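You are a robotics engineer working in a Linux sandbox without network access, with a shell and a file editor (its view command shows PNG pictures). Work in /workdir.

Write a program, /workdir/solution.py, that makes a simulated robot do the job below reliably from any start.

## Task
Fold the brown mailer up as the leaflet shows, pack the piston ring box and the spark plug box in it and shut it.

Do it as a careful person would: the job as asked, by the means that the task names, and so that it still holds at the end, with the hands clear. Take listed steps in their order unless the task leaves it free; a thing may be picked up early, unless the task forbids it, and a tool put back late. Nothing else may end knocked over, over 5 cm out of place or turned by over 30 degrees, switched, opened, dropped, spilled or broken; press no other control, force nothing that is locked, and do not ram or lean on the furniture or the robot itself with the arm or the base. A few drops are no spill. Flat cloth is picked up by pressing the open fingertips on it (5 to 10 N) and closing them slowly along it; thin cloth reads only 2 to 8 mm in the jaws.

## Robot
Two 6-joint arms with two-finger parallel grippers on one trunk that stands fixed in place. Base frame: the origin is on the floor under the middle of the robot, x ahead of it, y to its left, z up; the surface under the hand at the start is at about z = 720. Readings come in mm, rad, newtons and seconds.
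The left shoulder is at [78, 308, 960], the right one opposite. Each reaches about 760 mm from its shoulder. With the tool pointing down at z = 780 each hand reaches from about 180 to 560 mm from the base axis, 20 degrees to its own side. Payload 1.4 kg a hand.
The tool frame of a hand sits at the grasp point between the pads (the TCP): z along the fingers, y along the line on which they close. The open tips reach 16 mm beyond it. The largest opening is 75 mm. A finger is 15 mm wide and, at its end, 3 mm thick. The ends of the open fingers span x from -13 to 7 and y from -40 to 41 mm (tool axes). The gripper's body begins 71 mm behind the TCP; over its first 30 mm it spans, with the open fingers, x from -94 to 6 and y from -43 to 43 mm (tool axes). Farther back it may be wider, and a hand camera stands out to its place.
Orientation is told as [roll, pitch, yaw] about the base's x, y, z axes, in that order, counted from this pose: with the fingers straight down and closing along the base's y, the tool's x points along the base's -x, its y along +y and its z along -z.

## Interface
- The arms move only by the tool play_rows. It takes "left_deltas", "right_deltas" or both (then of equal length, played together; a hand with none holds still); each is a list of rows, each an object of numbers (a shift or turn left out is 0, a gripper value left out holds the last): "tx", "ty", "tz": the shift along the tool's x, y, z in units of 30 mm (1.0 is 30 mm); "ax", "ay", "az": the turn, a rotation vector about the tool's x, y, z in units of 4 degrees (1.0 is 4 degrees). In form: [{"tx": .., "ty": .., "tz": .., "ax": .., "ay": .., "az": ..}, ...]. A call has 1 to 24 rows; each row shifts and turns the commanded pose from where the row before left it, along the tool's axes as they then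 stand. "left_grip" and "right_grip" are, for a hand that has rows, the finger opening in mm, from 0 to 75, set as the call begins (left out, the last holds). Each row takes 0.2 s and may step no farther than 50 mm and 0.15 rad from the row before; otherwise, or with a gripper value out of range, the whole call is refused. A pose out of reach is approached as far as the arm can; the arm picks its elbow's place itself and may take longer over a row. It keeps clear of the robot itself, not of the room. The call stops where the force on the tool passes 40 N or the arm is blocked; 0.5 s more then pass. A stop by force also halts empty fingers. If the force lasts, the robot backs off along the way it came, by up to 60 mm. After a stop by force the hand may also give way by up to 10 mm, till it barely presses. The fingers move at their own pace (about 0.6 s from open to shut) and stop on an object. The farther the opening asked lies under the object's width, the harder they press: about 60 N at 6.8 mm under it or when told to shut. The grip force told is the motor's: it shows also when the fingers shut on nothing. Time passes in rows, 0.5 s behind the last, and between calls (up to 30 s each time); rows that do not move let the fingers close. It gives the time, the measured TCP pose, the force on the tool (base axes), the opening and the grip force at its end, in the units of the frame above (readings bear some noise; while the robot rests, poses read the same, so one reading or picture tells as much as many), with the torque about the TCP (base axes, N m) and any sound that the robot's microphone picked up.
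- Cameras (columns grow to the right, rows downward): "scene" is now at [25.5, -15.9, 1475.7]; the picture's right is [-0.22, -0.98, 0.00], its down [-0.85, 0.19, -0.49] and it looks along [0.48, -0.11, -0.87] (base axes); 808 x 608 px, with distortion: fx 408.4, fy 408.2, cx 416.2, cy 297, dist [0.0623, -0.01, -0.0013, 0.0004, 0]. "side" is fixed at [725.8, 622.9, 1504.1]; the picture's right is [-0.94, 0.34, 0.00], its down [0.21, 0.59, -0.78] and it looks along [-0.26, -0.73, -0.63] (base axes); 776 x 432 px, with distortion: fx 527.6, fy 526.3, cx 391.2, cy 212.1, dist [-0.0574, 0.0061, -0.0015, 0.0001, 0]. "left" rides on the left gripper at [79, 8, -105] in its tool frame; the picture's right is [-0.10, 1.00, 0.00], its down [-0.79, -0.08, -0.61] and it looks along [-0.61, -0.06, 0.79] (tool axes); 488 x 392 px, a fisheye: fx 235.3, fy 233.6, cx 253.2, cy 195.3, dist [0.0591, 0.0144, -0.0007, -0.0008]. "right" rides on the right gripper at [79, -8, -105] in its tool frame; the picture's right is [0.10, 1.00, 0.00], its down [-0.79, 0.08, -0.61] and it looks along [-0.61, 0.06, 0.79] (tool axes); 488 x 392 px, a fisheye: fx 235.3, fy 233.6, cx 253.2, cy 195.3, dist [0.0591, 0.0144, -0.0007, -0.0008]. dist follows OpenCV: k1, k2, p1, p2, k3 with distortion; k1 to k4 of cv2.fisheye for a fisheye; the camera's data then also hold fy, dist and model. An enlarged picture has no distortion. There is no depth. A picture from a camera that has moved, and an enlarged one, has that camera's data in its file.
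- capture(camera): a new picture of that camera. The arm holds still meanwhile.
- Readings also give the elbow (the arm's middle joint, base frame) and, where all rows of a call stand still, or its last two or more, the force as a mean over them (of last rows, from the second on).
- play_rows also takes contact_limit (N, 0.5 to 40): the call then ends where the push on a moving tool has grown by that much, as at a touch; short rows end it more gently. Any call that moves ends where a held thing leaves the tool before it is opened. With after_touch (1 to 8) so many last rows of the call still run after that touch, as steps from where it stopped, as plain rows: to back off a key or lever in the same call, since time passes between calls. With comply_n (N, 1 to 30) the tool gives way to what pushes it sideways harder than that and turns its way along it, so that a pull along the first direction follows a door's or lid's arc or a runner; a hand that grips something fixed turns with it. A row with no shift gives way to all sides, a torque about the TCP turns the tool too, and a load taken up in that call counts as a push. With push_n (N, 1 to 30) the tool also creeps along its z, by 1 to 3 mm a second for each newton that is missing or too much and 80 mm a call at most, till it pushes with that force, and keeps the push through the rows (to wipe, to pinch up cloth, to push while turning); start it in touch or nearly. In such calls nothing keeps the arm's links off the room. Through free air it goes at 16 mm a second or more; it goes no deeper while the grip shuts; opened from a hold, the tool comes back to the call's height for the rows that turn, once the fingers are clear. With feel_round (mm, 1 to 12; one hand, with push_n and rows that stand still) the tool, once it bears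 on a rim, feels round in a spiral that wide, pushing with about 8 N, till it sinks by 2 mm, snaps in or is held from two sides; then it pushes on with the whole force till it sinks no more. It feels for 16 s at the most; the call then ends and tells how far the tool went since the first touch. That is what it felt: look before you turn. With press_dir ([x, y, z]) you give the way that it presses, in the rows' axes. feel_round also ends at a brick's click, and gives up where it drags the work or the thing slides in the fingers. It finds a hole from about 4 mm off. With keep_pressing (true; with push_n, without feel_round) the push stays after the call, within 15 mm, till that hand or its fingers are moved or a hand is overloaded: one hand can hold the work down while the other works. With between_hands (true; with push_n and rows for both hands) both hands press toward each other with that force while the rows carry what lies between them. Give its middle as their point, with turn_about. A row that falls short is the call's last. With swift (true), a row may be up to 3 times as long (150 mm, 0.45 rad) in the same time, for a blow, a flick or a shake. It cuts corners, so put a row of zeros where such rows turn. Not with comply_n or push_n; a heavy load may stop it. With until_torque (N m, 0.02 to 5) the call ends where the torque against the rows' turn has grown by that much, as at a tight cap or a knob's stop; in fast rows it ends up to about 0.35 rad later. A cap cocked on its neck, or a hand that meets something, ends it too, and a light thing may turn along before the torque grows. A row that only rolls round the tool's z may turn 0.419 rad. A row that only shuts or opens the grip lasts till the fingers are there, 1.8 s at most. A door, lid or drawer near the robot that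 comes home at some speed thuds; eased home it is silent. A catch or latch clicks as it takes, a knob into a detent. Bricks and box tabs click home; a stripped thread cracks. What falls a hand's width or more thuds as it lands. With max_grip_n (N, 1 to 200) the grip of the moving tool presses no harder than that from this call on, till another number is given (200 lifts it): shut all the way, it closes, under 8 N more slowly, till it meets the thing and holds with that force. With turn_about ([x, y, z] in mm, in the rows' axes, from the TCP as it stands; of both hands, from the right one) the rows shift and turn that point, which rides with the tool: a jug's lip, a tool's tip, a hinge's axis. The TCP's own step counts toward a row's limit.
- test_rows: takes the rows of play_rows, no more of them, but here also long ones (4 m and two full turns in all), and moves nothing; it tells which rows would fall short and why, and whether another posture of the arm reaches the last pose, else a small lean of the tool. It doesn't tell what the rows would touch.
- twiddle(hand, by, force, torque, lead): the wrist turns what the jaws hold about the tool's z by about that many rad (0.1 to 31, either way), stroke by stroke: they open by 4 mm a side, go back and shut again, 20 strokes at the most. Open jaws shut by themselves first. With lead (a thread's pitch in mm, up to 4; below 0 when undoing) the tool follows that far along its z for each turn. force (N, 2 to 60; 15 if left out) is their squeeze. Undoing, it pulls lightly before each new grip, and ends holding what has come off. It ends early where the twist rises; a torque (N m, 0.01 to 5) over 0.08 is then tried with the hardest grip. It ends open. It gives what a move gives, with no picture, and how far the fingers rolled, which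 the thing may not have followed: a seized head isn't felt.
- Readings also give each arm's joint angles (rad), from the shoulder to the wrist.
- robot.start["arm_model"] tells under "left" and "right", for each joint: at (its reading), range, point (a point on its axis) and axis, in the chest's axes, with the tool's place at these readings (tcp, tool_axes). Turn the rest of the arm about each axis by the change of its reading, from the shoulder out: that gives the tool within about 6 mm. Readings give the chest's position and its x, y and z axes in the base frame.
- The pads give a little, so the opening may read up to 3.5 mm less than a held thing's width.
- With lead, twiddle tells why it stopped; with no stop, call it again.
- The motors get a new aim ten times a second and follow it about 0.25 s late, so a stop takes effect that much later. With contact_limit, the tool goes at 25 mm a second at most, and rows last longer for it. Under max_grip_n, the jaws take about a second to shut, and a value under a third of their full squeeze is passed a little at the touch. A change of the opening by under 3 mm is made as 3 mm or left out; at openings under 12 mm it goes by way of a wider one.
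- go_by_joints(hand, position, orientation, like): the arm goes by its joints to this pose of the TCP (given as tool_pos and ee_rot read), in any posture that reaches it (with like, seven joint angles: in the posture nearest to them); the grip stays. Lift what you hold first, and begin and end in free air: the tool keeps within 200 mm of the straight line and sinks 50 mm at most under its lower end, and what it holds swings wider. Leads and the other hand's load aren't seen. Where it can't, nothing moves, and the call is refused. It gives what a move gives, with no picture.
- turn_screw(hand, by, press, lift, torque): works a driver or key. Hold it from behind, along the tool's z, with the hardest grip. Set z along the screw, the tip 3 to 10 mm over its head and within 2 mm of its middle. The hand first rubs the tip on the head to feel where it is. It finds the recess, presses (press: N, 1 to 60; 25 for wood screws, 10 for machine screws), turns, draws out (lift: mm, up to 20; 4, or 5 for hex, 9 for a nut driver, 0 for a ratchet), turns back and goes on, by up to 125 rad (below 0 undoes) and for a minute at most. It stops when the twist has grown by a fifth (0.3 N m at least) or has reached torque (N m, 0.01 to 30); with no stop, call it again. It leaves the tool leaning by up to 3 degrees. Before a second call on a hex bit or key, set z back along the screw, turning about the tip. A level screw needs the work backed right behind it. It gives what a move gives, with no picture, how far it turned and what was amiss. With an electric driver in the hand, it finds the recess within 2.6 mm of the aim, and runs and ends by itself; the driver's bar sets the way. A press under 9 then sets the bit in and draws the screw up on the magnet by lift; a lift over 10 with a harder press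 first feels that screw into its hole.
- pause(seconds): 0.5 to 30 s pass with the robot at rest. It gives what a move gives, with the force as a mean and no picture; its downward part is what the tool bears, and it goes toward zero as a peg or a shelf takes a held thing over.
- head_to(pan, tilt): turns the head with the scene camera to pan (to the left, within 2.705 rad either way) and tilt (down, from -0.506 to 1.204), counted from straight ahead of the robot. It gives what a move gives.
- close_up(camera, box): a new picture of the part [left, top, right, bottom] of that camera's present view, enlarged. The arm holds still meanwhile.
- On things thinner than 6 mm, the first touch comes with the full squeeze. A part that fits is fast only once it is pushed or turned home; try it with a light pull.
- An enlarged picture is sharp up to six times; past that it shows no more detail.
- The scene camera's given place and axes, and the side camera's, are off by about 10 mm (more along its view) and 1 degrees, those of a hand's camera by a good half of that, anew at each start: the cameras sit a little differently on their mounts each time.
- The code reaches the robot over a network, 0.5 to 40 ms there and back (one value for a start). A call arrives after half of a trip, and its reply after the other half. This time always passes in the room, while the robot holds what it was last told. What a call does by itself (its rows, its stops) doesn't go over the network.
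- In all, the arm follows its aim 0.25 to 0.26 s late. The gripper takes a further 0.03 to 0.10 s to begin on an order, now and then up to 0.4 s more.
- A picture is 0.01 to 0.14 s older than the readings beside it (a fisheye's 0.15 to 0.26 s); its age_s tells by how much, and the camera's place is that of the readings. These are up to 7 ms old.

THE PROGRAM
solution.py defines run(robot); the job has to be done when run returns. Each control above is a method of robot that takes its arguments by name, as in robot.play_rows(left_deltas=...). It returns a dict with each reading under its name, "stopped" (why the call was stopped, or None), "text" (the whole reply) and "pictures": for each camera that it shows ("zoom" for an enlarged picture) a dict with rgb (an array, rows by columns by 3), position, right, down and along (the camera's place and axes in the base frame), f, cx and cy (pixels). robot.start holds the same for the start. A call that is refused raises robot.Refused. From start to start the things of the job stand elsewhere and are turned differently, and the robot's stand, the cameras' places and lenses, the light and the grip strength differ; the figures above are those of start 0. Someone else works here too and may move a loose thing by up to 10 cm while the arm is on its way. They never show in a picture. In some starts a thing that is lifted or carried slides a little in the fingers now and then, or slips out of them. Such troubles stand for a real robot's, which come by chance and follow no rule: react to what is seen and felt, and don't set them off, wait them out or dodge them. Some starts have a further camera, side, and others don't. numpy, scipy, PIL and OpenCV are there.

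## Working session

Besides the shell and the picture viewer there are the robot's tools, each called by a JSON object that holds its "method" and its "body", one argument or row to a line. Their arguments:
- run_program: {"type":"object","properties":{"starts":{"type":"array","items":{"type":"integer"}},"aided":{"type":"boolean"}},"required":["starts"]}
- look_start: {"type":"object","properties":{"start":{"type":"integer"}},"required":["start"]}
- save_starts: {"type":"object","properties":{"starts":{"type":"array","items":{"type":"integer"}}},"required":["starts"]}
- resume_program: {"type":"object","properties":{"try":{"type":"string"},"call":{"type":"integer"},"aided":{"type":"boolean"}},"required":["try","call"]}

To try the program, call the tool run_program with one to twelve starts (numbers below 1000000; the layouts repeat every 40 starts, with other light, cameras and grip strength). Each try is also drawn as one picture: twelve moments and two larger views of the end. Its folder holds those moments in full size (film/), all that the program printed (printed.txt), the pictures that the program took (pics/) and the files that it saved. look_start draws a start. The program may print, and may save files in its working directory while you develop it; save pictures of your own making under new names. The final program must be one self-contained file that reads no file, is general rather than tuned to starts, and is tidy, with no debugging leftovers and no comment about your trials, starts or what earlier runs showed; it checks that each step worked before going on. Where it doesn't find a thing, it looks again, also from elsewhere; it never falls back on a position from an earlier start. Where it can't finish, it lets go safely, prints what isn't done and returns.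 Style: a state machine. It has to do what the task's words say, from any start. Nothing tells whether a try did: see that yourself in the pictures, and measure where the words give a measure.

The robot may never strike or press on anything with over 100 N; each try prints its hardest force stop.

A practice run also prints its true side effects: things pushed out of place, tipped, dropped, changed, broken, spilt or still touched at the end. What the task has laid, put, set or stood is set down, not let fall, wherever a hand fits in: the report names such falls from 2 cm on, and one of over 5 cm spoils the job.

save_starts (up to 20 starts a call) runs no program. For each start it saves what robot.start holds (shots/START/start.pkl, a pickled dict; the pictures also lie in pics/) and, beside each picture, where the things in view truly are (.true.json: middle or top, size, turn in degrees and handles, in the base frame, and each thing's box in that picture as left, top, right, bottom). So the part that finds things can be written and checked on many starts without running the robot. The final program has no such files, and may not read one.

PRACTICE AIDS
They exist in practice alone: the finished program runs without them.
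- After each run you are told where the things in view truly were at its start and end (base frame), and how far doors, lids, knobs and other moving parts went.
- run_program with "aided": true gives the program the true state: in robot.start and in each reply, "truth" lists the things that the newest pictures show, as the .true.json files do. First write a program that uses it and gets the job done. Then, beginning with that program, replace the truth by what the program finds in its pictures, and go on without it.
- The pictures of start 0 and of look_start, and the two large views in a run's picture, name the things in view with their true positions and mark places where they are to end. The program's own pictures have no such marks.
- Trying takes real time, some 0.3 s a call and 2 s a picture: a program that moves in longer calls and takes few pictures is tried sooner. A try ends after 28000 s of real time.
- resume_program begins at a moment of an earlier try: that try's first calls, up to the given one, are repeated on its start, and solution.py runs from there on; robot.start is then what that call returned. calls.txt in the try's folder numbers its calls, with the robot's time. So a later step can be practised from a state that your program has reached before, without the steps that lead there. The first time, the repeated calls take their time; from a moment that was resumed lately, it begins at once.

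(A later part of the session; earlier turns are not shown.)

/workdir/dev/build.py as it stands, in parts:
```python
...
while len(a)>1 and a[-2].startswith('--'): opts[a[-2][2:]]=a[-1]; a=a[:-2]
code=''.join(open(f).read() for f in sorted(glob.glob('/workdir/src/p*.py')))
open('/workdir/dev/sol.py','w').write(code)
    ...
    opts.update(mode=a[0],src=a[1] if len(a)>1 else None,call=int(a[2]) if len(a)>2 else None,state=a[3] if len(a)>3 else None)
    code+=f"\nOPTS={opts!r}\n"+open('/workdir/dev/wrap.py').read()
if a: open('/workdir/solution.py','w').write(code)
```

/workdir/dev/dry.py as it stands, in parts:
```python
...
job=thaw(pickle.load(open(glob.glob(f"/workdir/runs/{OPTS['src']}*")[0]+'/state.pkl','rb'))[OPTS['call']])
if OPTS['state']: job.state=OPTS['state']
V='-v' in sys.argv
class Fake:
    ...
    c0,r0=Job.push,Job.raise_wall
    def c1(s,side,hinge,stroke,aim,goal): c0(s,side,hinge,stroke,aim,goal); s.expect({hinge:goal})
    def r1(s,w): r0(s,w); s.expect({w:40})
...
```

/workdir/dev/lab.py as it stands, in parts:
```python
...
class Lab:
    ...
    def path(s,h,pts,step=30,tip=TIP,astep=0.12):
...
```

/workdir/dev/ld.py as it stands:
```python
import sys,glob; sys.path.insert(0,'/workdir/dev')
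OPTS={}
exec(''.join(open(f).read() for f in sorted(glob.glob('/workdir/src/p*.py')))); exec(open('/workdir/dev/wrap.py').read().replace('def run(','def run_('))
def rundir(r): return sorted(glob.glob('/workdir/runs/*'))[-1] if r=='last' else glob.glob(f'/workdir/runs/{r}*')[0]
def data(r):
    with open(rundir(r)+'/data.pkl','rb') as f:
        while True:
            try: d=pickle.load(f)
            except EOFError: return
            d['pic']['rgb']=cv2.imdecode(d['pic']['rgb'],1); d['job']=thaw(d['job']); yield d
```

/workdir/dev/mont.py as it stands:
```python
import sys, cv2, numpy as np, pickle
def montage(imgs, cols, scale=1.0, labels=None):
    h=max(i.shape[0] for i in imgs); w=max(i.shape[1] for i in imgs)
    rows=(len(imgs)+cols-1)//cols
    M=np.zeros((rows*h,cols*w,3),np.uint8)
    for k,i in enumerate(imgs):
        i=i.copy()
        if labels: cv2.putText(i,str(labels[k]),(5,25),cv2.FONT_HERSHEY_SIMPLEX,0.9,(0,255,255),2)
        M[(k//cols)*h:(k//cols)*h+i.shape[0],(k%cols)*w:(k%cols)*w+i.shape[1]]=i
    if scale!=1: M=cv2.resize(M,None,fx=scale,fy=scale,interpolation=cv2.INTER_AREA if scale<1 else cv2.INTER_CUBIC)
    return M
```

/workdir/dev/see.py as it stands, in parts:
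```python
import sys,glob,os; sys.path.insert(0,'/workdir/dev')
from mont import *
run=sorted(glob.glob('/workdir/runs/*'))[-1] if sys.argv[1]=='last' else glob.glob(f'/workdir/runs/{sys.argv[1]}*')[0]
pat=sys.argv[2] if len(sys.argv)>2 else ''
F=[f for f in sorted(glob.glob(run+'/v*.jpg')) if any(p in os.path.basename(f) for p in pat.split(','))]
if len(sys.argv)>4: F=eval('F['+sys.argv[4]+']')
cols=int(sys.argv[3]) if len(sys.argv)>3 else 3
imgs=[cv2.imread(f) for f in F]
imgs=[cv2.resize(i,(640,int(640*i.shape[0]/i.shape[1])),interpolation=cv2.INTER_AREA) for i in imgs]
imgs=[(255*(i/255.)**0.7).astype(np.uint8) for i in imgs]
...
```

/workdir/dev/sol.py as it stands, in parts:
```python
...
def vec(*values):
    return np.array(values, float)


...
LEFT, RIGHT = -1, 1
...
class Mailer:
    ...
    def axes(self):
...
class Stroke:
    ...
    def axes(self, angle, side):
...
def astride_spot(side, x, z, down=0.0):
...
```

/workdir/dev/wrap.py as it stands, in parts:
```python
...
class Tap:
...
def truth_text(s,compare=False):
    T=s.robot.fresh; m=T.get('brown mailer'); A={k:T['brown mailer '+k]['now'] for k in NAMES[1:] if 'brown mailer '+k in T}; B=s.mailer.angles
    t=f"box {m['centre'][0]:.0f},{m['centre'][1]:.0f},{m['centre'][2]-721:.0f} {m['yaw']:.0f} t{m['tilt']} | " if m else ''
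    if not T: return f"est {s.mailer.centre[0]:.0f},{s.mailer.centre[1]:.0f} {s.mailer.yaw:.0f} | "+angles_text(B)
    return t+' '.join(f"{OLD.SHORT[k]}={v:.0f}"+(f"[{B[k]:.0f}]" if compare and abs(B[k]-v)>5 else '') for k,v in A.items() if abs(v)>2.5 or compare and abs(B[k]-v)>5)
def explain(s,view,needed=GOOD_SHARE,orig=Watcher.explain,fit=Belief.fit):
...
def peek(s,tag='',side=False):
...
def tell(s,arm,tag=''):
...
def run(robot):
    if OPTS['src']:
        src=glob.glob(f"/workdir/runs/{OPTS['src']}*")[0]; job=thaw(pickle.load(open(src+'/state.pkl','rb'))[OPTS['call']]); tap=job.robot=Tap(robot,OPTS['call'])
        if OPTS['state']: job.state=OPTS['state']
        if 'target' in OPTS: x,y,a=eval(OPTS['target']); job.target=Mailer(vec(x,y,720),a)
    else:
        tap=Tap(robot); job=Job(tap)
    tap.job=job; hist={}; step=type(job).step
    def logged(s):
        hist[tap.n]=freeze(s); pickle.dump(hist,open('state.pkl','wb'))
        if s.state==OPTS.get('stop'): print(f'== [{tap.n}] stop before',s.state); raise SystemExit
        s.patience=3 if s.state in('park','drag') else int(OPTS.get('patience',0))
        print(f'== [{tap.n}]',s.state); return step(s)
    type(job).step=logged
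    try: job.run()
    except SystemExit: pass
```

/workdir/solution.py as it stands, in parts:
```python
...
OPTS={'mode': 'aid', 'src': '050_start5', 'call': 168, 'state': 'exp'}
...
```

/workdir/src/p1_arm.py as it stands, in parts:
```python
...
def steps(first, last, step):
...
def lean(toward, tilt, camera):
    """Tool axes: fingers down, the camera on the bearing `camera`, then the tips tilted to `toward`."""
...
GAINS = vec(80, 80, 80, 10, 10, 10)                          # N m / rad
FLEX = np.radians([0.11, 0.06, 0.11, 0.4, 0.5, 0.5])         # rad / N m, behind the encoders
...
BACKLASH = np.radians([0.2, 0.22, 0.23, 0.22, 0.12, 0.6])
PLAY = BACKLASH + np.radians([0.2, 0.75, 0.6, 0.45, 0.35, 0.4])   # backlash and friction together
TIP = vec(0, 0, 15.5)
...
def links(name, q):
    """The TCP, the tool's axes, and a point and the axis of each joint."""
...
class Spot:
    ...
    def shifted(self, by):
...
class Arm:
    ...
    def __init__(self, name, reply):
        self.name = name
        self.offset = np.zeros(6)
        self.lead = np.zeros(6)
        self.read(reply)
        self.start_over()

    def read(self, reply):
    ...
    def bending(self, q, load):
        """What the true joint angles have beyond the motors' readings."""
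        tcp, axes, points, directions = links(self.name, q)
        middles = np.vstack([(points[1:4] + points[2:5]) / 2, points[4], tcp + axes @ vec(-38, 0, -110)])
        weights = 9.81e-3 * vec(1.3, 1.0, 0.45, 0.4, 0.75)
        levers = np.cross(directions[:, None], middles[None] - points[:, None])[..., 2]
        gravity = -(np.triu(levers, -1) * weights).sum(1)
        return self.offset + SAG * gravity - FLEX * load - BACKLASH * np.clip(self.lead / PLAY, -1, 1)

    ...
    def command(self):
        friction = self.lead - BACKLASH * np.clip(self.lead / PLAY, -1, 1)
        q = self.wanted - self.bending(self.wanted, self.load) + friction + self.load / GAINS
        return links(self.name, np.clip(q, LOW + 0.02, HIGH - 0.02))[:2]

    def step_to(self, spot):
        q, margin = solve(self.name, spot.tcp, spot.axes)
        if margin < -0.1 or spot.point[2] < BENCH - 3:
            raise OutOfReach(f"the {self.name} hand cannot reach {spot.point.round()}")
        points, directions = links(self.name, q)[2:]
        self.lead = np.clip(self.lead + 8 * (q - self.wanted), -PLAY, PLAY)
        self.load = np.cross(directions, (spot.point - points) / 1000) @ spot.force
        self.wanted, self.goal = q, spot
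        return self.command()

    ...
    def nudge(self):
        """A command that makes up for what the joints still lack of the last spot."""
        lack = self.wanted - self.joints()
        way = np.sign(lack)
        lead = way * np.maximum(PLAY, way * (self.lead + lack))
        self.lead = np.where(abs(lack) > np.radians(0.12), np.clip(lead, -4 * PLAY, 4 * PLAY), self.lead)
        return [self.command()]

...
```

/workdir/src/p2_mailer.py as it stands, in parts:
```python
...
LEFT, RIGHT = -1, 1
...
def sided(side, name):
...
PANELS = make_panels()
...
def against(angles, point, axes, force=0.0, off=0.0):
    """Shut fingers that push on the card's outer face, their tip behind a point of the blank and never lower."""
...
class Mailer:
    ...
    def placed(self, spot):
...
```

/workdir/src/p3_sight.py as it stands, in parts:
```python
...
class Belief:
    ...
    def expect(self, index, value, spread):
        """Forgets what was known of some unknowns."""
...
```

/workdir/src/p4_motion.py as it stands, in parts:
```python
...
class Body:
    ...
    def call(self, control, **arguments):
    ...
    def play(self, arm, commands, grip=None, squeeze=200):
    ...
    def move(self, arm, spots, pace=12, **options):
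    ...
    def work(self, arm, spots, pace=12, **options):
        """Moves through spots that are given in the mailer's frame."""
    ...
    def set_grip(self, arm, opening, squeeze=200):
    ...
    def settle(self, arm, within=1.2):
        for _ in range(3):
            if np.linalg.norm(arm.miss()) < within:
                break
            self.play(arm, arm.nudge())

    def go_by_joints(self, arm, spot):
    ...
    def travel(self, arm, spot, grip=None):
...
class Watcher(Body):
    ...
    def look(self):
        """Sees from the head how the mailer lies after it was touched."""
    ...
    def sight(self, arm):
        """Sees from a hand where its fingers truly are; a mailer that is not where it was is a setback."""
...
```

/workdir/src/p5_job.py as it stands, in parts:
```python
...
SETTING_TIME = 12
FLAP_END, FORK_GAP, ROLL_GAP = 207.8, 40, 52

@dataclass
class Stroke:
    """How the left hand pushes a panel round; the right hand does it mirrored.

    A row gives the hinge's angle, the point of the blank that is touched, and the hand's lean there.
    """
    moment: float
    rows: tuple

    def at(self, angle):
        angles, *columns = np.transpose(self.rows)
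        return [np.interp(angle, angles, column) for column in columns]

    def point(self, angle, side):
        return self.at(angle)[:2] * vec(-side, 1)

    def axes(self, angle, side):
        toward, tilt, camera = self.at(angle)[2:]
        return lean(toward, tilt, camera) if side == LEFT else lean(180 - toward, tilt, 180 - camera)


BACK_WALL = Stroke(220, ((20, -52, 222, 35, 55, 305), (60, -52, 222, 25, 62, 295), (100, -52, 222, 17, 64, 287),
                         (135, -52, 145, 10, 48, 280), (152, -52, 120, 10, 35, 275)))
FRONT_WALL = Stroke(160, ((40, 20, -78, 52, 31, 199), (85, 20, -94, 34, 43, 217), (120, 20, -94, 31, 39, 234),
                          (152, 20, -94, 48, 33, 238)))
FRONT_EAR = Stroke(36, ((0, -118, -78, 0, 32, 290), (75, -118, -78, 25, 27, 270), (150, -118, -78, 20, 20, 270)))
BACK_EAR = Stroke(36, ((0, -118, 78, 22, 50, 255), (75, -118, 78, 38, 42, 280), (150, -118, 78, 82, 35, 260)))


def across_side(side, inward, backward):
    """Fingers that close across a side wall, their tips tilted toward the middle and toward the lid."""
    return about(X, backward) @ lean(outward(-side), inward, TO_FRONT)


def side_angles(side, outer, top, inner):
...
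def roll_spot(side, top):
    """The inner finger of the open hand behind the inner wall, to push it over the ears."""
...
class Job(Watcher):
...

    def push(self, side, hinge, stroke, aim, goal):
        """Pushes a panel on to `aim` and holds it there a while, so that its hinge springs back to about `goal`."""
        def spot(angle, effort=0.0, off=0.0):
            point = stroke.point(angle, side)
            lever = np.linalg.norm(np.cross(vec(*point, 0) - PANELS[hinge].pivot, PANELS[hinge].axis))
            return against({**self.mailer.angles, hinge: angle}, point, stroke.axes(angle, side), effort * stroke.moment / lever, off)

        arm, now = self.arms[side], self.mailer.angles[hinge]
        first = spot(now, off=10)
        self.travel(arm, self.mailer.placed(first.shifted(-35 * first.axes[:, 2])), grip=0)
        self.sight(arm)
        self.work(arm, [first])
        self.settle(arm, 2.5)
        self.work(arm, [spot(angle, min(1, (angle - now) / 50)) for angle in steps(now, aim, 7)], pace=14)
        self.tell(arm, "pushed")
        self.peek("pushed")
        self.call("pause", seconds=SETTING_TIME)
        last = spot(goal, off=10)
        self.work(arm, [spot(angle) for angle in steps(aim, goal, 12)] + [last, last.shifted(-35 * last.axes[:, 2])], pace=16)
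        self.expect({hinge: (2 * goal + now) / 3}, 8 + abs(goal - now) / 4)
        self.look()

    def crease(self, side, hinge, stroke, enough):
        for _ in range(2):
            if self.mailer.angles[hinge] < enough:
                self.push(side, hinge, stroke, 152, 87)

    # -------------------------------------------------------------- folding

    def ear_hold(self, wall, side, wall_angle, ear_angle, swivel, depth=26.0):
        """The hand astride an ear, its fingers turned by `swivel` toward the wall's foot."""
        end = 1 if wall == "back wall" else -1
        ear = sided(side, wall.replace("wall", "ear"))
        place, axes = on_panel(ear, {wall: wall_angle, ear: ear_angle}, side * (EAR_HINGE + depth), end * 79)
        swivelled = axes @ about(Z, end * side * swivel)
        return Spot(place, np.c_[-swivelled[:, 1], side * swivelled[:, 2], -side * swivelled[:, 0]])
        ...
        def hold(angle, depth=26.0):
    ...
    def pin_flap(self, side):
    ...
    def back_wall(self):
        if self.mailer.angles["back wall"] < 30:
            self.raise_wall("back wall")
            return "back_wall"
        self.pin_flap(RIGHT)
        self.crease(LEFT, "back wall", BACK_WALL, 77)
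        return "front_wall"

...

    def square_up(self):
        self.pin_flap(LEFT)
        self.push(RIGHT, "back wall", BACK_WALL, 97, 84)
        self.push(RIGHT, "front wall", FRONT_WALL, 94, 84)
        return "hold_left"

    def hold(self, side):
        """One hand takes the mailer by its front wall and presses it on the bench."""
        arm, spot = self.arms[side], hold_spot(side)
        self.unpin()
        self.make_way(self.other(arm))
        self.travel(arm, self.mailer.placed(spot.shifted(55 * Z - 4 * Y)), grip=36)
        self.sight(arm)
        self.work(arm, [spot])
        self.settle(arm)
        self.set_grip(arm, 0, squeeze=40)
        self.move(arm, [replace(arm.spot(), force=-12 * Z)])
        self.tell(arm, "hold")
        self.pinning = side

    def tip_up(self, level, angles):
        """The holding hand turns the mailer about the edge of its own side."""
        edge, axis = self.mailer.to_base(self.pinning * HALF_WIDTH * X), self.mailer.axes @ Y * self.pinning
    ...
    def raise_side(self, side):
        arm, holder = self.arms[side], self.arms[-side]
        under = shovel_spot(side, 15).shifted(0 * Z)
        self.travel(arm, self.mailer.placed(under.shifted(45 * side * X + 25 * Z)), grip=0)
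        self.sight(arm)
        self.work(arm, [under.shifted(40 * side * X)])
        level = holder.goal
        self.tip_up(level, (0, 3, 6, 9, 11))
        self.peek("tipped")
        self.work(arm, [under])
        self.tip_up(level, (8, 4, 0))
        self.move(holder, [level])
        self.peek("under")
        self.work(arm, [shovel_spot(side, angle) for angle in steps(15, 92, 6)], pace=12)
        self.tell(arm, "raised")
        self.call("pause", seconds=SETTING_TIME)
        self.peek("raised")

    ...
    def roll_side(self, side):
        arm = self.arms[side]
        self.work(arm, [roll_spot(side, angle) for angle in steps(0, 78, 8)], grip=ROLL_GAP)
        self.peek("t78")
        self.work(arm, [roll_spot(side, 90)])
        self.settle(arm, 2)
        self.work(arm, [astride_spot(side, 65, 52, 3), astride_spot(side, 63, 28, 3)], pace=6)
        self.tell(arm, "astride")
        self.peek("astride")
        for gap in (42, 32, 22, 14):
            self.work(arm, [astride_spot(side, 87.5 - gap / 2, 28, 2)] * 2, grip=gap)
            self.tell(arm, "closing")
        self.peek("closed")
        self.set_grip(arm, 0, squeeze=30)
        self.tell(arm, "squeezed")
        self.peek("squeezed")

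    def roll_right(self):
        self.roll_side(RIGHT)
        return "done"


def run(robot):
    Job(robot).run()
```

```bash
cd /workdir; cut -c1-260 runs/055*/log.txt | head -40
```

```text
[246] l n8 goal [-190.1    1.    17.8] ff [0. 0. 0.] miss [0.8 0.4 0. ] rot [ 0.1 -0.1 -0.5] F [-0.4 -0.8 -0.9] g 65.7 | lead [ 0.4 -1.  -0.8  0.7  0.5  1. ] lack [ 0.1  0.1 -0.2  0.2 -0.1 -0.4]
[247] r n15 goal [215. -20. 150.] ff [0. 0. 0.] miss [-1.5  1.4  1.3] rot [ 0.1  0.2 -0.3] F [-0.2 -2.5 -1.4] g 0.0 | lead [-0.4  1.  -0.8  0.7  0.5 -0.9] lack [ 0.   0.2 -0.6  0.3 -0.2  0.3]
[248] l n11 goal [-48.  -55.8  86. ] ff [0. 0. 0.] miss [2.5 0.3 2.3] rot [ 0.2 -0.1 -0.1] F [-0.2  0.3  1.9] g 35.7 | lead [ 0.4  1.   0.8 -0.7  0.5  1. ] lack [ 0.3 -0.2 -0.3  0.2  0.   0.2]
[249] sight l 0.60 corr [-2.7 -0.6 -1.3]
[250] l n5 goal [-48.  -51.8  31. ] ff [0. 0. 0.] miss [3.  1.5 2.3] rot [ 0.2 -0.4  0.1] F [0.5 0.7 0.9] g 35.7 | lead [-0.4  1.   0.8 -0.7 -0.3 -1. ] lack [ 0.1 -0.1 -0.4  0.  -0.2  0.3]
[251] l n1 goal [-48.  -51.8  31. ] ff [0. 0. 0.] miss [ 0.2 -2.1 -0.8] rot [-0.4  0.5 -0.2] F [-0.5  0.6 -0.5] g 35.7 | lead [ 0.4 -1.  -0.8 -0.7 -0.5  1. ] lack [ 0.3  0.2 -0.3  0.7  0.2  0.1]
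[252] l n1 goal [-48.  -51.8  31. ] ff [0. 0. 0.] miss [-2.  -2.1 -2.1] rot [-0.4  0.3  0.1] F [-0.6 -0.   0.6] g 35.7 | lead [ 0.7  1.  -1.2  0.7  0.5  1. ] lack [-0.1  0.2  0.2  0.1  0.1 -0. ]
[253] l n1 goal [-48.  -51.8  31. ] ff [0. 0. 0.] miss [1.9 5.2 3.4] rot [ 0.7 -0.6  0.2] F [-0.1  0.6  1.4] g 35.7 | lead [0.7 1.1 0.8 0.7 0.5 1. ] lack [-0.2 -0.2 -0.5 -0.1 -0.1 -0. ]
[254] l n6 goal [-48.  -51.8  31. ] ff [0. 0. 0.] miss [2.7 4.6 4. ] rot [ 0.4 -0.7  0.2] F [-1.3 -0.8  1.9] g 2.2 | lead [0.7 1.1 0.8 0.7 0.5 1. ] lack [-0.2 -0.2 -0.7  0.2 -0.3  0.1]
[255] l n4 goal [-50.7 -56.4  27. ] ff [  0.   0. -12.] miss [ 0.4 -1.2 -2. ] rot [-0.4 -0.1 -0.3] F [ 0.4 -0.8 19.4] g 2.2 | lead [ 0.4  1.   0.8 -0.7  0.5  0.3] lack [ 0.   0.4 -0.1  0.  -0.3 -0.2]
[257] r n11 goal [248.6 -24.   58. ] ff [0. 0. 0.] miss [-0.5  3.9  3.1] rot [ 0.3  0.1 -0.3] F [-0.8 -0.8  0.9] g 0.0 | lead [-0.4  1.   0.8 -0.7 -0.5 -1. ] lack [ 0.1 -0.3 -0.5  0.1 -0.2  0.6]
[258] sight r 0.81 corr [-2.5  6.8  3.9]
[259] r n3 goal [243.6 -24.   33. ] ff [0. 0. 0.] miss [0.6 3.2 0.2] rot [ 0.3 -0.4 -0.1] F [-0.1  0.2  0.5] g 0.0 | lead [ 0.4  1.   0.8 -0.7 -0.5  1. ] lack [ 0.1 -0.  -0.5  0.1  0.3  0.2]
[260] l n8 goal [-57.1 -55.8  33. ] ff [0. 0. 0.] miss [3.1 1.6 1.1] rot [ 0.1 -0.5 -0.1] F [ 0.8  0.8 -1. ] g 2.2 | lead [-0.4 -1.   0.8 -0.7 -0.5 -1. ] lack [ 0.2  0.2 -0.4 -0.1 -0.3  0.2]
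[262] r n4 goal [203.6 -24.   33. ] ff [0. 0. 0.] miss [-0.4  2.8  2.1] rot [ 0.3 -0.3  0.2] F [ 0.3  1.1 -1.2] g 0.0 | lead [ 0.4 -1.   0.8 -0.7  0.5  1. ] lack [ 0.2 -0.3 -0.6  0.7  0.2 -0.1]
[263] l n3 goal [-51.3 -55.8  27. ] ff [0. 0. 0.] miss [ 2.3 -0.8  0.7] rot [ 0.1 -0.1 -0.2] F [-2.1 -2.   0.4] g 2.2 | lead [ 0.4  1.  -0.8  0.7  0.5  1. ] lack [ 0.3 -0.1 -0.  -0.1 -0.   0.2]
[264] l n4 goal [-51.3 -55.8  27. ] ff [  0.   0. -12.] miss [ 1.7 -3.  -0.5] rot [-0.3 -0.3 -0.2] F [-2.  -0.8 14.1] g 2.2 | lead [ 0.4  1.  -0.8  0.7  0.5  1. ] lack [ 0.3 -0.1  0.4 -0.3 -0.4  0.1]
[266] r n24 goal [ 81.4 -24.  123.4] ff [-1.2 -0.  -0. ] miss [-18.6   1.3   0.7] rot [ 1.5 -6.4 -2.7] F [ 2.4 -3.   1.3] g 0.0 | lead [ 0.4  1.  -0.8  0.7  0.5  1. ] lack [ 5.8  2.3 -5.3  5.   9.5  4.5]
[267] r n3 goal [ 81.4 -24.  123.4] ff [-1.2 -0.  -0. ] miss [0.8 1.7 1.3] rot [-0.2 -0.3 -0.1] F [ 2.1 -1.7 -0.3] g 0.0 | lead [ 0.4  1.  -0.8  0.7  0.5  1. ] lack [-0.2  0.2 -0.7  0.9  0.1 -0.2]
[270] r n13 goal [ 42.  -18.   72.9] ff [-0.5 -0.  -2.7] miss [2.1 0.9 1.3] rot [-0.3 -0.3 -0.2] F [ 1.5 -0.5  2.9] g 51.8 | lead [ 0.4  1.  -0.8  0.7  0.5  1. ] lack [-0.3 -0.  -0.4  0.9  0.  -0.1]
[272] r n1 goal [ 40.3 -18.   63.5] ff [ 0.  -0.  -2.8] miss [1.  0.9 0.9] rot [-0.  -0.4 -0. ] F [ 1.2 -0.5  3. ] g 51.9 | lead [ 0.4  1.  -0.8  0.7  0.5  1. ] lack [-0.1  0.1 -0.5  0.7  0.2 -0.1]
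[273] r n7 goal [ 63. -18.  28.] ff [ 0.  0. -3.] miss [-0.7  2.4  5.7] rot [ 0.  -0.   0.3] F [-1.1  1.3  1.7] g 51.9 | lead [ 0.4  1.   0.8 -0.7  0.5  1. ] lack [-0.2 -0.5 -0.8  1.2 -0.1 -0.5]
[275] r n2 goal [ 66.5 -18.   28. ] ff [ 0.  0. -2.] miss [4.2 3.3 6.3] rot [ 0.5 -1.  -0.4] F [-2.6  0.6 -1.1] g 42.1 | lead [-0.4 -1.   0.8 -0.7 -0.5 -1. ] lack [-0.2 -0.7 -0.6  1.6  1.1 -0.2]
[276] r n2 goal [ 71.5 -18.   28. ] ff [ 0.  0. -2.] miss [6.4 3.3 4.9] rot [ 0.5 -1.3 -0.5] F [-2.5 -0.6 -0.4] g 32.2 | lead [-0.4 -1.   0.8 -0.7 -0.5 -1. ] lack [-0.4 -0.7 -0.2  1.4  1.2 -0.3]
[277] r n2 goal [ 76.5 -18.   28. ] ff [ 0.  0. -2.] miss [5.5 3.4 5.1] rot [ 0.6 -1.2 -0.4] F [-3.4  0.8 -0.2] g 22.3 | lead [-0.4 -1.   0.8 -0.7 -0.5 -1. ] lack [-0.3 -0.7 -0.3  1.2  1.2 -0.3]
[278] r n2 goal [ 80.5 -18.   28. ] ff [ 0.  0. -2.] miss [7.  3.6 4.3] rot [ 0.4 -1.7 -0.4] F [-2.3  0.9 -1.3] g 14.6 | lead [-0.4 -1.   0.8 -0.7 -0.5 -1. ] lack [-0.4 -0.4 -0.7  1.9  1.4 -0.5]
[280] r n6 goal [ 80.5 -18.   28. ] ff [ 0.  0. -2.] miss [5.7 3.8 4.3] rot [ 0.4 -1.5 -0.4] F [-2.4  0.4  1.1] g 8.7 | lead [-0.4 -1.   0.8 -0.7 -0.5 -1. ] lack [-0.4 -0.4 -0.8  1.7  1.3 -0.4]
```

```bash
cd /workdir; cat > /tmp/l.py <<'EOF'
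import re,glob,numpy as np
np.set_printoptions(precision=2,suppress=True,linewidth=200)
D={'l':[],'r':[]}
for f in sorted(glob.glob('/workdir/runs/0[45]*/log.txt')):
    for l in open(f):
        m=re.match(r'\[\d+\] (.) n(\d+) goal \[(.*?)\] ff \[(.*?)\].*lead \[(.*?)\] lack \[(.*?)\]',l)
        if not m: continue
        g,ff,lead,lack=[np.array(m[i].split(),float) for i in (3,4,5,6)]
        if abs(ff).max()==0 and 4<=int(m[2])<24 and g[2]>25 and abs(lack).max()<2.5: D[m[1]].append((lead,lack))
P=np.array([.4,.97,.83,.67,.47,1.0])
for h in D:
    A=np.array(D[h]); print(h,len(A))
    for s in (1,-1):
        print(s,[f"{A[s*A[:,0,j]>.8*P[j],1,j].mean():.2f}±{A[s*A[:,0,j]>.8*P[j],1,j].std():.2f}" for j in range(6)])
EOF
python3 /tmp/l.py
```

```text
l 126
1 ['0.04±0.16', '-0.33±0.30', '-0.26±0.35', '0.08±0.51', '-0.09±0.22', '-0.12±0.26']
-1 ['-0.03±0.19', '0.00±0.32', '0.37±0.50', '0.22±0.42', '0.03±0.34', '0.08±0.29']
r 68
1 ['-0.01±0.14', '-0.13±0.20', '-0.45±0.27', '-0.08±0.63', '-0.19±0.45', '-0.21±0.24']
-1 ['-0.03±0.20', '0.04±0.32', '-0.01±0.50', '0.33±0.29', '-0.06±0.28', '0.18±0.25']
```

```bash
cd /workdir; cat > /tmp/a.py <<'EOF'
import sys; sys.path.insert(0,'/workdir/dev')
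from ld import *
sp=astride_spot(RIGHT,80,21)
for p in [(6,0,15.5),(-6,0,15.5),(-45,0,-30),(-92,0,-53),(-94,0,-71),(6,0,-71),(-44,0,-71),(80,0,-118)]:
    print(p,(sp.tcp+sp.axes@vec(*p)).round())
EOF
python3 /tmp/a.py; grep -n "slack\|\.lead\|bending" src/p3_sight.py
```

```text
(6, 0, 15.5) [ 80. -23.  19.]
(-6, 0, 15.5) [ 80. -13.  23.]
(-45, 0, -30) [80.  5. 81.]
(-92, 0, -53) [ 80.  38. 121.]
(-94, 0, -71) [ 80.  33. 138.]
(6, 0, -71) [ 80. -59.  98.]
(-44, 0, -71) [ 80. -13. 118.]
(80, 0, -118) [  80. -145.  110.]
```

```bash
cd /workdir; cat > /tmp/e.py <<'EOF'
def sub(f,a,b,n=1):
    s=open(f).read(); assert s.count(a)>=1,(f,a); open(f,'w').write(s.replace(a,b) if n==0 else s.replace(a,b,n))
def between(f,a,b,new):
    s=open(f).read(); i=s.index(a); j=s.index(b,i); open(f,'w').write(s[:i]+new+s[j:])
P1,P2,P3,P4,P5=['/workdir/src/'+n for n in('p1_arm.py','p2_mailer.py','p3_sight.py','p4_motion.py','p5_job.py')]
EOF
cp /tmp/e.py dev/ed.py; cat > /tmp/e.py <<'EOF'
import sys; sys.path.insert(0,'/workdir/dev')
from ed import *
sub(P1,"np.radians([0.2, 0.75, 0.6, 0.45, 0.35, 0.4])","np.radians([0.2, 0.6, 0.35, 0.35, 0.3, 0.25])")
sub(P1,"""        self.offset = np.zeros(6)
        self.lead = np.zeros(6)
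""","""        self.offset = np.zeros(6)
""")
sub(P1,"""        self.lead = np.zeros(6)
        self.load = np.zeros(6)
""","""        self.lead, self.slack, self.load = np.zeros((3, 6))
""")
sub(P1,"- FLEX * load - BACKLASH * np.clip(self.lead / PLAY, -1, 1)","- FLEX * load - self.slack")
between(P1,"        friction = self.lead","        return links(self.name, np.clip","""        q = self.wanted - self.bending(self.wanted, self.load) + self.lead - self.slack + self.load / GAINS
""")
sub(P1,"""        self.load = np.cross(directions, (spot""","""        self.slack = self.lead * BACKLASH / PLAY
        self.load = np.cross(directions, (spot""")
sub(P1,"lead = way * np.maximum(PLAY, way * (self.lead + lack))","lead = way * np.maximum(0.8 * PLAY, way * (self.lead + lack - self.slack) + BACKLASH)")
sub(P4,"""            self.play(arm, arm.nudge())
""","""            before = arm.motors
            self.play(arm, arm.nudge())
            arm.slack = np.clip(arm.slack + arm.motors - before, -BACKLASH, BACKLASH)
""")
between(P5,"@dataclass\nclass Stroke","def across_side",'''@dataclass
class Stroke:
    """How the left hand pushes a panel round; the right hand does it mirrored.

    A row gives the hinge's angle, the moment it takes (N mm), the point of the blank that is touched,
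    and the hand's lean there.
    """
    rows: tuple

    def spot(self, side, hinge, angles, effort=0.0, off=0.0):
        keys, *columns = np.transpose(self.rows)
        moment, x, y, toward, tilt, camera = (np.interp(angles[hinge], keys, column) for column in columns)
        point = vec(-side * x, y, 0)
        lever = np.linalg.norm(np.cross(point - PANELS[hinge].pivot, PANELS[hinge].axis))
        axes = lean(toward, tilt, camera) if side == LEFT else lean(180 - toward, tilt, 180 - camera)
        return against(angles, point[:2], axes, effort * moment / lever, off)


BACK_WALL = Stroke(((20, 120, -52, 222, 35, 55, 305), (60, 120, -52, 222, 25, 62, 295), (100, 150, -52, 222, 17, 64, 287),
                    (122, 150, -52, 170, 10, 52, 280), (131, 150, -45, 100, 0, 32, 272), (140, 330, -45, 98, 0, 22, 270),
                    (152, 690, -45, 98, 0, 17, 270)))
FRONT_WALL = Stroke(((40, 160, 20, -78, 52, 31, 199), (85, 160, 20, -94, 34, 43, 217), (120, 160, 20, -94, 31, 39, 234),
                     (152, 160, 20, -94, 48, 33, 238)))
FRONT_EAR = Stroke(((0, 36, -118, -78, 0, 32, 290), (75, 36, -118, -78, 25, 27, 270), (152, 36, -118, -78, 20, 20, 270)))
BACK_EAR = Stroke(((0, 36, -118, 78, 22, 50, 255), (75, 36, -118, 78, 38, 42, 280), (152, 36, -118, 78, 82, 35, 260)))


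''')
between(P5,"    def push(self","    # -------------------------------------------------------------- folding",'''    def push(self, side, hinge, stroke, aim, goal, effort):
        """Pushes a panel on to `aim`, from where its hinge springs back to about `goal`."""
        def spot(angle, effort=0.0, off=0.0):
            return stroke.spot(side, hinge, {**self.mailer.angles, hinge: angle}, effort, off)

        arm, now = self.arms[side], self.mailer.angles[hinge]
        first = spot(now, off=10)
        self.travel(arm, self.mailer.placed(first.shifted(-35 * first.axes[:, 2])), grip=0)
        self.sight(arm)
        self.work(arm, [first])
        self.settle(arm, 2.5)
        self.work(arm, [spot(angle, effort * min(1, (angle - now) / 40)) for angle in steps(now, aim, 6)], pace=14)
        self.tell(arm, "pushed")
        self.peek("pushed")
        if aim > goal + 20:
            self.call("pause", seconds=SETTING_TIME)
        last = spot(goal, off=10)
        self.work(arm, [spot(angle, 0.4 * effort * (angle == aim)) for angle in steps(aim, goal, 8)]
                  + [last, last.shifted(-35 * last.axes[:, 2])], pace=16)
        self.expect({hinge: (2 * goal + now) / 3}, 8 + abs(goal - now) / 4)
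        self.look()

    def crease(self, side, hinge, stroke, enough):
        """Folds a panel far over, so that it stays about square."""
        for effort in (1, 1.3):
            if self.mailer.angles[hinge] < enough:
                self.push(side, hinge, stroke, 152, 88, effort)

''')
sub(P5,'''self.crease(LEFT, "back wall", BACK_WALL, 77)''','''self.crease(LEFT, "back wall", BACK_WALL, 88)
        self.expect({sided(side, "back ear"): -20 for side in (LEFT, RIGHT)})
        self.look()''')
between(P5,"    def square_up","    def hold(self",'''    def square_up(self):
        self.pin_flap(LEFT)
        for aim in (89, 91, 94):
            if self.mailer.angles["back wall"] < 87:
                self.push(RIGHT, "back wall", BACK_WALL, aim, 88, 0)
        return "hold_left"

''')
sub(P5,'''        self.tell(arm, "hold")
        self.pinning = side
''','''        self.tell(arm, "hold")
        self.pinning = side
        self.expect({"front wall": 88}, 4)
        self.look()
''')
sub(P5,'''        self.move(holder, [level])
        self.peek("under")
''','''        self.move(holder, [level])
        self.expect(side_angles(side, 10, 5, 5), 5)
        self.look()
''')
sub(P5,'''        self.work(arm, [roll_spot(side, angle) for angle in steps(0, 78, 8)], grip=ROLL_GAP)
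        self.peek("t78")
        self.work(arm, [roll_spot(side, 90)])
        self.settle(arm, 2)
        self.work(arm, [astride_spot(side, 65, 52, 3), astride_spot(side, 63, 28, 3)], pace=6)''','''        self.work(arm, [roll_spot(side, angle) for angle in steps(0, 90, 8)], grip=ROLL_GAP)
        self.settle(arm, 2)
        self.peek("t90")
        self.work(arm, [astride_spot(side, 65, 52, 3), astride_spot(side, 63, 34, 3)], pace=6)''')
between(P5,"        for gap in (42, 32","    def roll_right",'''        for gap in (42, 32, 22, 14):
            self.work(arm, [astride_spot(side, 86 - gap / 2, 25 + gap / 6, 3)] * 2, grip=gap)
            self.peek("closing")
        self.set_grip(arm, 0, squeeze=8)
        self.peek("squeezed")
        self.work(arm, [astride_spot(side, 81.5, 22, 12)], pace=5)
        self.tell(arm, "pressed")
        self.peek("pressed")

''')
sub('/workdir/dev/wrap.py','''if compare and abs(B[k]-v)>5 else '')''','''if compare and abs(B[k]-v)>(1.5 if k in('back wall','front wall') else 5) else '')''')
sub('/workdir/dev/wrap.py','''tap=job.robot=Tap(robot,OPTS['call'])''','''tap=job.robot=Tap(robot,OPTS['call']); patch(job)''')
sub('/workdir/dev/wrap.py','''def run(robot):''','''def patch(job):
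    for a in job.arms.values():
        if not hasattr(a,'slack'): a.slack=BACKLASH*np.clip(a.lead/PLAY,-1,1)
def run(robot):''')
sub('/workdir/dev/dry.py',"if OPTS['state']: job","patch(job)\nif OPTS['state']: job")
sub('/workdir/dev/dry.py',"def c1(s,side,hinge,stroke,aim,goal): c0(s,side,hinge,stroke,aim,goal)","def c1(s,side,hinge,stroke,aim,goal,e): c0(s,side,hinge,stroke,aim,goal,e)")
EOF
python3 /tmp/e.py
python3 dev/build.py aid 048_start5 153 back_wall; OMP_NUM_THREADS=1 python3 dev/dry.py
```

```text
== back_wall
== front_wall
== left_ears
== right_ears
== square_up
== hold_left
== raise_right
== roll_right
dry ok 61 calls 2.1 s
```

{"method": "resume_program", "body": {
  "try": "048_start5",
  "call": 153,
  "aided": true
}}

```text
start 5: the program ran to its end; ended at 638 s after 140 calls; force stops 0; side effects: spares mailer front is still touched; spares mailer right side is still touched; spares mailer right inner is still touched; picture: runs/059_start5/film.png
truly, at the start (base frame, mm): brown mailer middle [341.0, -71.0, 721.0], turned -121.0 degrees; piston ring box middle [530.0, 145.0, 728.0], turned -90.0 degrees; brown mailer inside top [344.0, -73.0, 723.0], turned -121.0 degrees; spark plug box middle [362.0, 154.0, 730.0], turned 167.0 degrees; brown mailer right back ear middle [353.0, -201.0, 721.0], turned to 0.0 degrees (shut 90.0, open 0.0); brown mailer right lid wing middle [426.0, -236.0, 721.0], turned to 0.0 degrees (shut 90.0, open 0.0); brown mailer back wall middle [409.0, -113.0, 721.0], turned to -0.0 degrees (shut 90.0, open 0.0); brown mailer lid middle [476.0, -154.0, 721.0], turned to -0.0 degrees (shut 90.0, open 0.0); brown mailer right outer wall middle [280.0, -170.0, 721.0], turned to -0.0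 degrees (shut 90.0, open 0.0); brown mailer right wall top middle [263.0, -198.0, 721.0], turned to -0.0 degrees (shut 90.0, open 0.0); brown mailer right inner wall middle [247.0, -225.0, 721.0], turned to -0.0 degrees (shut 90.0, open 0.0); brown mailer tuck flap middle [540.0, -193.0, 721.0], turned to -0.0 degrees (shut 90.0, open 0.0); lapping stick middle [350.0, -370.0, 729.0], turned -127.0 degrees; brown mailer left inner wall middle [435.0, 83.0, 721.0], turned to -0.0 degrees (shut 90.0, open 0.0); brown mailer left lid wing middle [526.0, -72.0, 721.0], turned to 0.0 degrees (shut 90.0, open 0.0); brown mailer left back ear middle [462.0, -23.0, 721.0], turned to 0.0 degrees (shut 90.0, open 0.0)
truly, at the end (base frame, mm): brown mailer middle [397.0, 25.0, 721.0], turned -92.0 degrees; piston ring box middle [573.0, 386.0, 728.0], turned 9.0 degrees; brown mailer inside top [401.0, 25.0, 723.0], turned -92.0 degrees; spark plug box middle [625.0, 284.0, 730.0], turned 177.0 degrees; brown mailer right front ear middle [363.0, -56.0, 751.0], turned to 89.3 degrees (shut 90.0, open 0.0); brown mailer right inner wall middle [394.0, -46.0, 753.0], turned to 67.4 degrees (shut 90.0, open 0.0); brown mailer right outer wall middle [393.0, -61.0, 751.0], turned to 89.0 degrees (shut 90.0, open 0.0); brown mailer right wall top middle [393.0, -58.0, 780.0], turned to 94.5 degrees (shut 90.0, open 0.0); brown mailer left front ear middle [367.0, 120.0, 750.0], turned to 57.7 degrees (shut 90.0, open 0.0); brown mailer right back ear middle [423.0, -59.0, 750.0], turned to 89.3 degrees (shut 90.0, open 0.0); brown mailer front wall middle [345.0, 27.0, 751.0], turned to 87.1 degrees (shut 90.0, open 0.0); brown mailer left back ear middle [430.0, 106.0, 750.0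], turned to 91.5 degrees (shut 90.0, open 0.0); brown mailer left outer wall middle [401.0, 140.0, 724.0], turned to 4.7 degrees (shut 90.0, open 0.0); brown mailer back wall middle [448.0, 23.0, 751.0], turned to 87.6 degrees (shut 90.0, open 0.0); brown mailer left wall top middle [403.0, 173.0, 727.0], turned to 0.2 degrees (shut 90.0, open 0.0); brown mailer right lid wing middle [464.0, -66.0, 829.0], turned to -49.1 degrees (shut 90.0, open 0.0)
truly, parts that move: brown mailer right back ear turns from 90 (shut) to 0 (open) degrees: 0 at the start, -77.2 to 144.8 on the way, 89.3 at the end; brown mailer right lid wing turns from 90 (shut) to 0 (open) degrees: 0 at the start, -85.4 to 1.2 on the way, -49.1 at the end; brown mailer back wall turns from 90 (shut) to 0 (open) degrees: -0 at the start, -0 to 162.1 on the way, 87.6 at the end; brown mailer lid turns from 90 (shut) to 0 (open) degrees: -0 at the start, -1.3 to 1.7 on the way, 0.6 at the end; brown mailer right outer wall turns from 90 (shut) to 0 (open) degrees: -0 at the start, -0.2 to 90.4 on the way, 89 at the end; brown mailer right wall top turns from 90 (shut) to 0 (open) degrees: -0 at the start, -0.2 to 99 on the way, 94.5 at the end; brown mailer right inner wall turns from 90 (shut) to 0 (open) degrees: -0 at the start, -0 to 67.4 on the way, 67.4 at the end; brown mailer tuck flap turns from 90 (shut) to 0 (open) degrees: -0 at the start, -0 to 0.2 on the way, 0.2 at the end
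31] LOOK 0.74 box 396,22,1 -92 t0 | F=73[72] lfe=58 lbe=92 lt=-0[5] rfe=88 rbe=-43
   [239] pushed r goal [54.1 31.9 31.7] miss [-22.  -39.9 -32. ] F [12.4 -1.7 11.1] gap 0.0
[240] peek pushed box 397,25,24 -91 t16 | B=93 lfe=58 lbe=92 lo=16 rfe=88 rbe=82 rw=-85
[243] LOOK 0.71 box 392,22,1 -93 t0 | lfe=58 lbe=92 lt=-0[6] rfe=88 rbe=47 rw=-49[0]
   [248] pushed r goal [55.2 25.5 28.7] miss [ 1.7 -2.  -1.6] F [ 2.5 -0.8  0.1] gap 0.0
[249] peek pushed box 393,22,1 -93 t0 | F=73 B=76 lfe=58 rfe=88 rbe=144 rw=-49
[252] LOOK 0.61 box 393,22,1 -92 t0 | F=73 lfe=58 lbe=92 lt=-0[6] rfe=88 rbe=86[75] rw=-49[-0]
[252] LOOK 0.71 box 393,22,1 -92 t0 | F=73[71] lfe=58 lbe=92 lt=-0[6] rfe=88 rbe=86 rw=-49[-1]
== [252] square_up
   [256] pushed r goal [ 52.   72.6 172.8] miss [0.  0.2 3.5] F [-1.   3.  -1.8] gap 0.0
[257] peek pushed box 393,22,1 -92 t0 | B=88 lfe=58 lbe=92 lw=-62 rfe=88 rbe=86 rw=-49
[259] LOOK 0.73 box 393,22,1 -92 t0 | B=88[90] lfe=58 lbe=92 lt=-0[5] lw=-62[-1] rfe=88 rbe=86 rw=-49[-1]
== [259] hold_left
   [267] hold l goal [-46.9 -50.3  30.6] miss [-0.  -1.6 -2.1] F [ 1.  -1.2 13.5] gap 2.4
[268] LOOK 0.78 box 396,21,1 -93 t0 | F=87 B=88 lfe=58 lbe=92 lt=-0[5] lw=-62[-1] rfe=88 rbe=86 rw=-49[-21]
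[269] peek hold box 396,21,1 -93 t0 | F=87 B=88 lfe=58 lbe=92 lw=-62 rfe=88 rbe=86 rw=-49
== [269] raise_right
[274] peek tipped box 395,26,17 -94 t10 | F=86 B=88 lfe=58 lbe=92 lo=10 rfe=88
[278] LOOK 0.73 box 397,25,1 -92 t0 | F=87 B=88 lfe=58 lbe=92 lo=5[-1] lt=0[6] rfe=88 rbe=86 ro=10 rt=6 ri=5
   [280] raised r goal [ 81.4 -24.  123.4] miss [1.8 0.8 0.9] F [ 2.6 -1.4  0. ] gap 0.0
[282] peek raised box 397,25,1 -92 t0 | F=87 lfe=58 lbe=92 lo=5 rfe=90 rbe=90 ro=90 rt=6 ri=5 rw=-49
== [282] roll_right
[286] peek t90 box 397,25,0 -92 t0 | F=87 B=88 lfe=58 lbe=92 lo=5 rfe=89 rbe=89 ro=87 rt=83 ri=9 rw=-49
   [287] astride r goal [ 63. -18.  34.] miss [-1.   0.2  2.4] F [ 0.6 -0.2  2.8] gap 51.9
[288] peek astride box 397,25,0 -92 t0 | F=87 B=88 lfe=58 lbe=92 lo=5 rfe=89 rbe=89 ro=89 rt=98 ri=33 rw=-49
[290] peek closing box 397,25,1 -92 t0 | F=87 B=88 lfe=58 lbe=92 lo=5 rfe=89 rbe=89 ro=89 rt=98 ri=39 rw=-49
[292] peek closing box 397,25,1 -92 t0 | F=87 B=88 lfe=58 lbe=92 lo=5 rfe=90 rbe=90 ro=90 rt=99 ri=48 rw=-49
   [293] STOP stopped in row 2 (right hand): the held thing left the tool; the commanded pose is now the measured one
setback at roll_right: stopped in row 2 (right hand): the held thing left the tool; the commanded pose is now the measured one
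```

```bash
cd /workdir; head -42 runs/059*/printed.txt | cut -c1-200; tail -8 runs/059*/log.txt | cut -c1-250; python3 dev/see.py 059 'peek' 3 ':9'
```

```text
== [153] back_wall
   [160] pin r goal [190.   -0.    2.8] miss [-1.5 -2.2  0.5] F [ 0.5  0.5 20.1] gap 65.7
   [165] pushed l goal [-45.   10.8  27.9] miss [  2.8  -0.7 -11.8] F [-3.2  6.9 18.6] gap 0.0
[166] peek pushed box 392,22,0 -91 t0 | F=41 B=145 lfe=19 lbe=-16 rbe=-16
[169] LOOK 0.83 box 392,22,1 -90 t0 | B=99 lbe=-43[10] rbe=-43[-4]
[170] LOOK 0.93 box 392,22,1 -90 t0 | B=99 lbe=-43 rbe=-43
== [170] front_wall
   [175] pushed l goal [ 20.  -13.5  24.4] miss [-1.6  6.7 -4.4] F [-2.6 -6.4  8.1] gap 0.0
[176] peek pushed box 396,22,0 -92 t0 | F=138 B=95 rfe=-3 rbe=-43
[179] LOOK 0.87 box 396,22,0 -92 t0 | F=84 B=94 lfe=-2[16] rbe=-43
== [179] left_ears
   [183] pushed l goal [-54.6 -30.7  31.7] miss [ 11.1 -20.7  -7.3] F [-8.7 -1.9  7.3] gap 0.0
[184] peek pushed box 396,21,11 -92 t5 | F=84 B=97 lfe=27 lbe=-43 lw=-104 ro=3
[187] LOOK 0.85 box 397,22,1 -92 t0 | F=84 lfe=27 lbe=-43 lw=-62[-0] rbe=-43
   [192] pushed l goal [-54.6 -30.8  31.8] miss [ 16.1 -10.1  -3.2] F [-9.5  0.4  5.1] gap 0.0
[193] peek pushed box 396,22,5 -92 t3 | F=81 B=98 lfe=113 lbe=-43 lw=-106 ro=3
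[196] LOOK 0.86 box 397,22,0 -92 t0 | F=80 lfe=66 lbe=-43 lw=-63[-1] rbe=-43
   [201] pushed l goal [-56.1  20.5  26.3] miss [13.7 -9.1 -5. ] F [-5.7 -3.1  2.7] gap 0.0
[202] peek pushed box 396,22,5 -92 t3 | F=80 B=83 lfe=66 lbe=130 lw=-63 ro=3
[205] LOOK 0.78 box 396,22,1 -92 t0 | F=80[78] lfe=58 lbe=77 lw=-63[-1] rbe=-43
   [209] pushed l goal [-54.9  26.8  29.3] miss [-1.7 -3.7 -2.4] F [-1.2 -1.7  1.3] gap 0.0
[210] peek pushed box 396,22,1 -92 t0 | F=80 B=80 lfe=58 lbe=153 lw=-63
[213] LOOK 0.76 box 396,22,1 -92 t0 | F=80[78] lfe=58 lbe=92 lw=-63[-1] rbe=-43
== [213] right_ears
   [222] pin l goal [-190.    -0.     2.8] miss [ 2.  -2.5 -4. ] F [-1.  -0.2 21.9] gap 65.7
   [227] pushed r goal [ 54.6 -33.   33. ] miss [-3.6  3.6  2.4] F [1.1 0.4 1.3] gap 0.0
[228] peek pushed box 396,22,1 -92 t0 | F=73 B=80 lfe=58 lbe=92 rfe=147 rbe=-43
[231] LOOK 0.74 box 396,22,1 -92 t0 | F=73[72] lfe=58 lbe=92 lt=-0[5] rfe=88 rbe=-43
   [239] pushed r goal [54.1 31.9 31.7] miss [-22.  -39.9 -32. ] F [12.4 -1.7 11.1] gap 0.0
[240] peek pushed box 397,25,24 -91 t16 | B=93 lfe=58 lbe=92 lo=16 rfe=88 rbe=82 rw=-85
[243] LOOK 0.71 box 392,22,1 -93 t0 | lfe=58 lbe=92 lt=-0[6] rfe=88 rbe=47 rw=-49[0]
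   [248] pushed r goal [55.2 25.5 28.7] miss [ 1.7 -2.  -1.6] F [ 2.5 -0.8  0.1] gap 0.0
[249] peek pushed box 393,22,1 -93 t0 | F=73 B=76 lfe=58 rfe=88 rbe=144 rw=-49
[252] LOOK 0.61 box 393,22,1 -92 t0 | F=73 lfe=58 lbe=92 lt=-0[6] rfe=88 rbe=86[75] rw=-49[-0]
[252] LOOK 0.71 box 393,22,1 -92 t0 | F=73[71] lfe=58 lbe=92 lt=-0[6] rfe=88 rbe=86 rw=-49[-1]
== [252] square_up
   [256] pushed r goal [ 52.   72.6 172.8] miss [0.  0.2 3.5] F [-1.   3.  -1.8] gap 0.0
[257] peek pushed box 393,22,1 -92 t0 | B=88 lfe=58 lbe=92 lw=-62 rfe=88 rbe=86 rw=-49
[259] LOOK 0.73 box 393,22,1 -92 t0 | B=88[90] lfe=58 lbe=92 lt=-0[5] lw=-62[-1] rfe=88 rbe=86 rw=-49[-1]
== [259] hold_left
   [267] hold l goal [-46.9 -50.3  30.6] miss [-0.  -1.6 -2.1] F [ 1.  -1.2 13.5] gap 2.4
[268] LOOK 0.78 box 396,21,1 -93 t0 | F=87 B=88 lfe=58 lbe=92 lt=-0[5] lw=-62[-1] rfe=88 rbe=86 rw=-49[-21]
[280] r n3 goal [ 81.4 -24.  123.4] ff [-1.2 -0.  -0. ] miss [1.8 0.8 0.9] rot [-0.2 -0.3  0.1] F [ 2.6 -1.4  0. ] g 0.0 | lead [ 0.4  0.8 -0.6  0.6  0.4  0.8] lack [-0.3 -0.  -0.3  0.7 -0.1 -0.3]
[283] r n15 goal [ 40.3 -18.   63.5] ff [ 0.  -0.  -2.8] miss [ 0.3 -0.3  2.5] rot [-0.  -0.3  0.1] F [-1.   0.9  1.9] g 51.9 | lead [ 0.4  0.8 -0.6  0.6  0.4  0.8] lack [ 0.1 -0.3 -0.3  0.8  0.2 -0. ]
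[284] r n1 goal [ 40.3 -18.   63.5] ff [ 0.  -0.  -2.8] miss [-1.1  0.1  1.2] rot [0.2 0.1 0.2] F [0.2 2.1 0.7] g 51.9 | lead [ 0.4 -0.7 -0.9  1.4  0.6  0.8] lack [ 0.1 -0.2  0.  -0.2  0.  -0.2]
[285] r n1 goal [ 40.3 -18.   63.5] ff [ 0.  -0.  -2.8] miss [-0.5  0.  -1. ] rot [-0.3  0.4 -0.8] F [-1.2  1.2  0.3] g 51.8 | lead [ 0.4 -1.3 -0.9 -0.5  0.6 -0.7] lack [-0.1  0.2 -0.  -0.  -0.3  0.8]
[287] r n6 goal [ 63. -18.  34.] ff [ 0.  0. -3.] miss [-1.   0.2  2.4] rot [-0.1  0.1  0.3] F [ 0.6 -0.2  2.8] g 51.9 | lead [ 0.4  0.8  0.6 -0.6  0.4  0.8] lack [-0.  -0.2 -0.3  0.4 -0.3 -0.3]
[289] r n2 goal [ 65. -18.  32.] ff [ 0.  0. -3.] miss [2.2 1.3 3.2] rot [ 0.2 -0.3  0.4] F [ 0.3 -0.1  1.9] g 42.0 | lead [-0.4  0.8  0.6 -0.6 -0.1 -0.8] lack [-0.2 -0.6  0.1  0.3  0.1 -0.8]
[291] r n2 goal [ 70.  -18.   30.3] ff [ 0.  0. -3.] miss [2.3 2.  5.7] rot [ 0.3 -0.3  0.2] F [-1.6  1.6 -0.1] g 32.1 | lead [-0.4 -0.8  0.6 -0.6 -0.4 -0.8] lack [-0.3 -0.9 -0.1  0.8  0.2 -0.6]
[293] r n2 goal [ 75.  -18.   28.7] ff [ 0.  0. -3.] miss [1.7 2.  4.4] rot [ 0.4 -0.4  0.2] F [ 0.1 -1.1  1.5] g 21.1 | lead [-0.4 -0.8  0.6 -0.6 -0.4 -0.8] lack [-0.2 -0.6 -0.1  0.6  0.4 -0.5]
/workdir/runs/059_start5 9
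```

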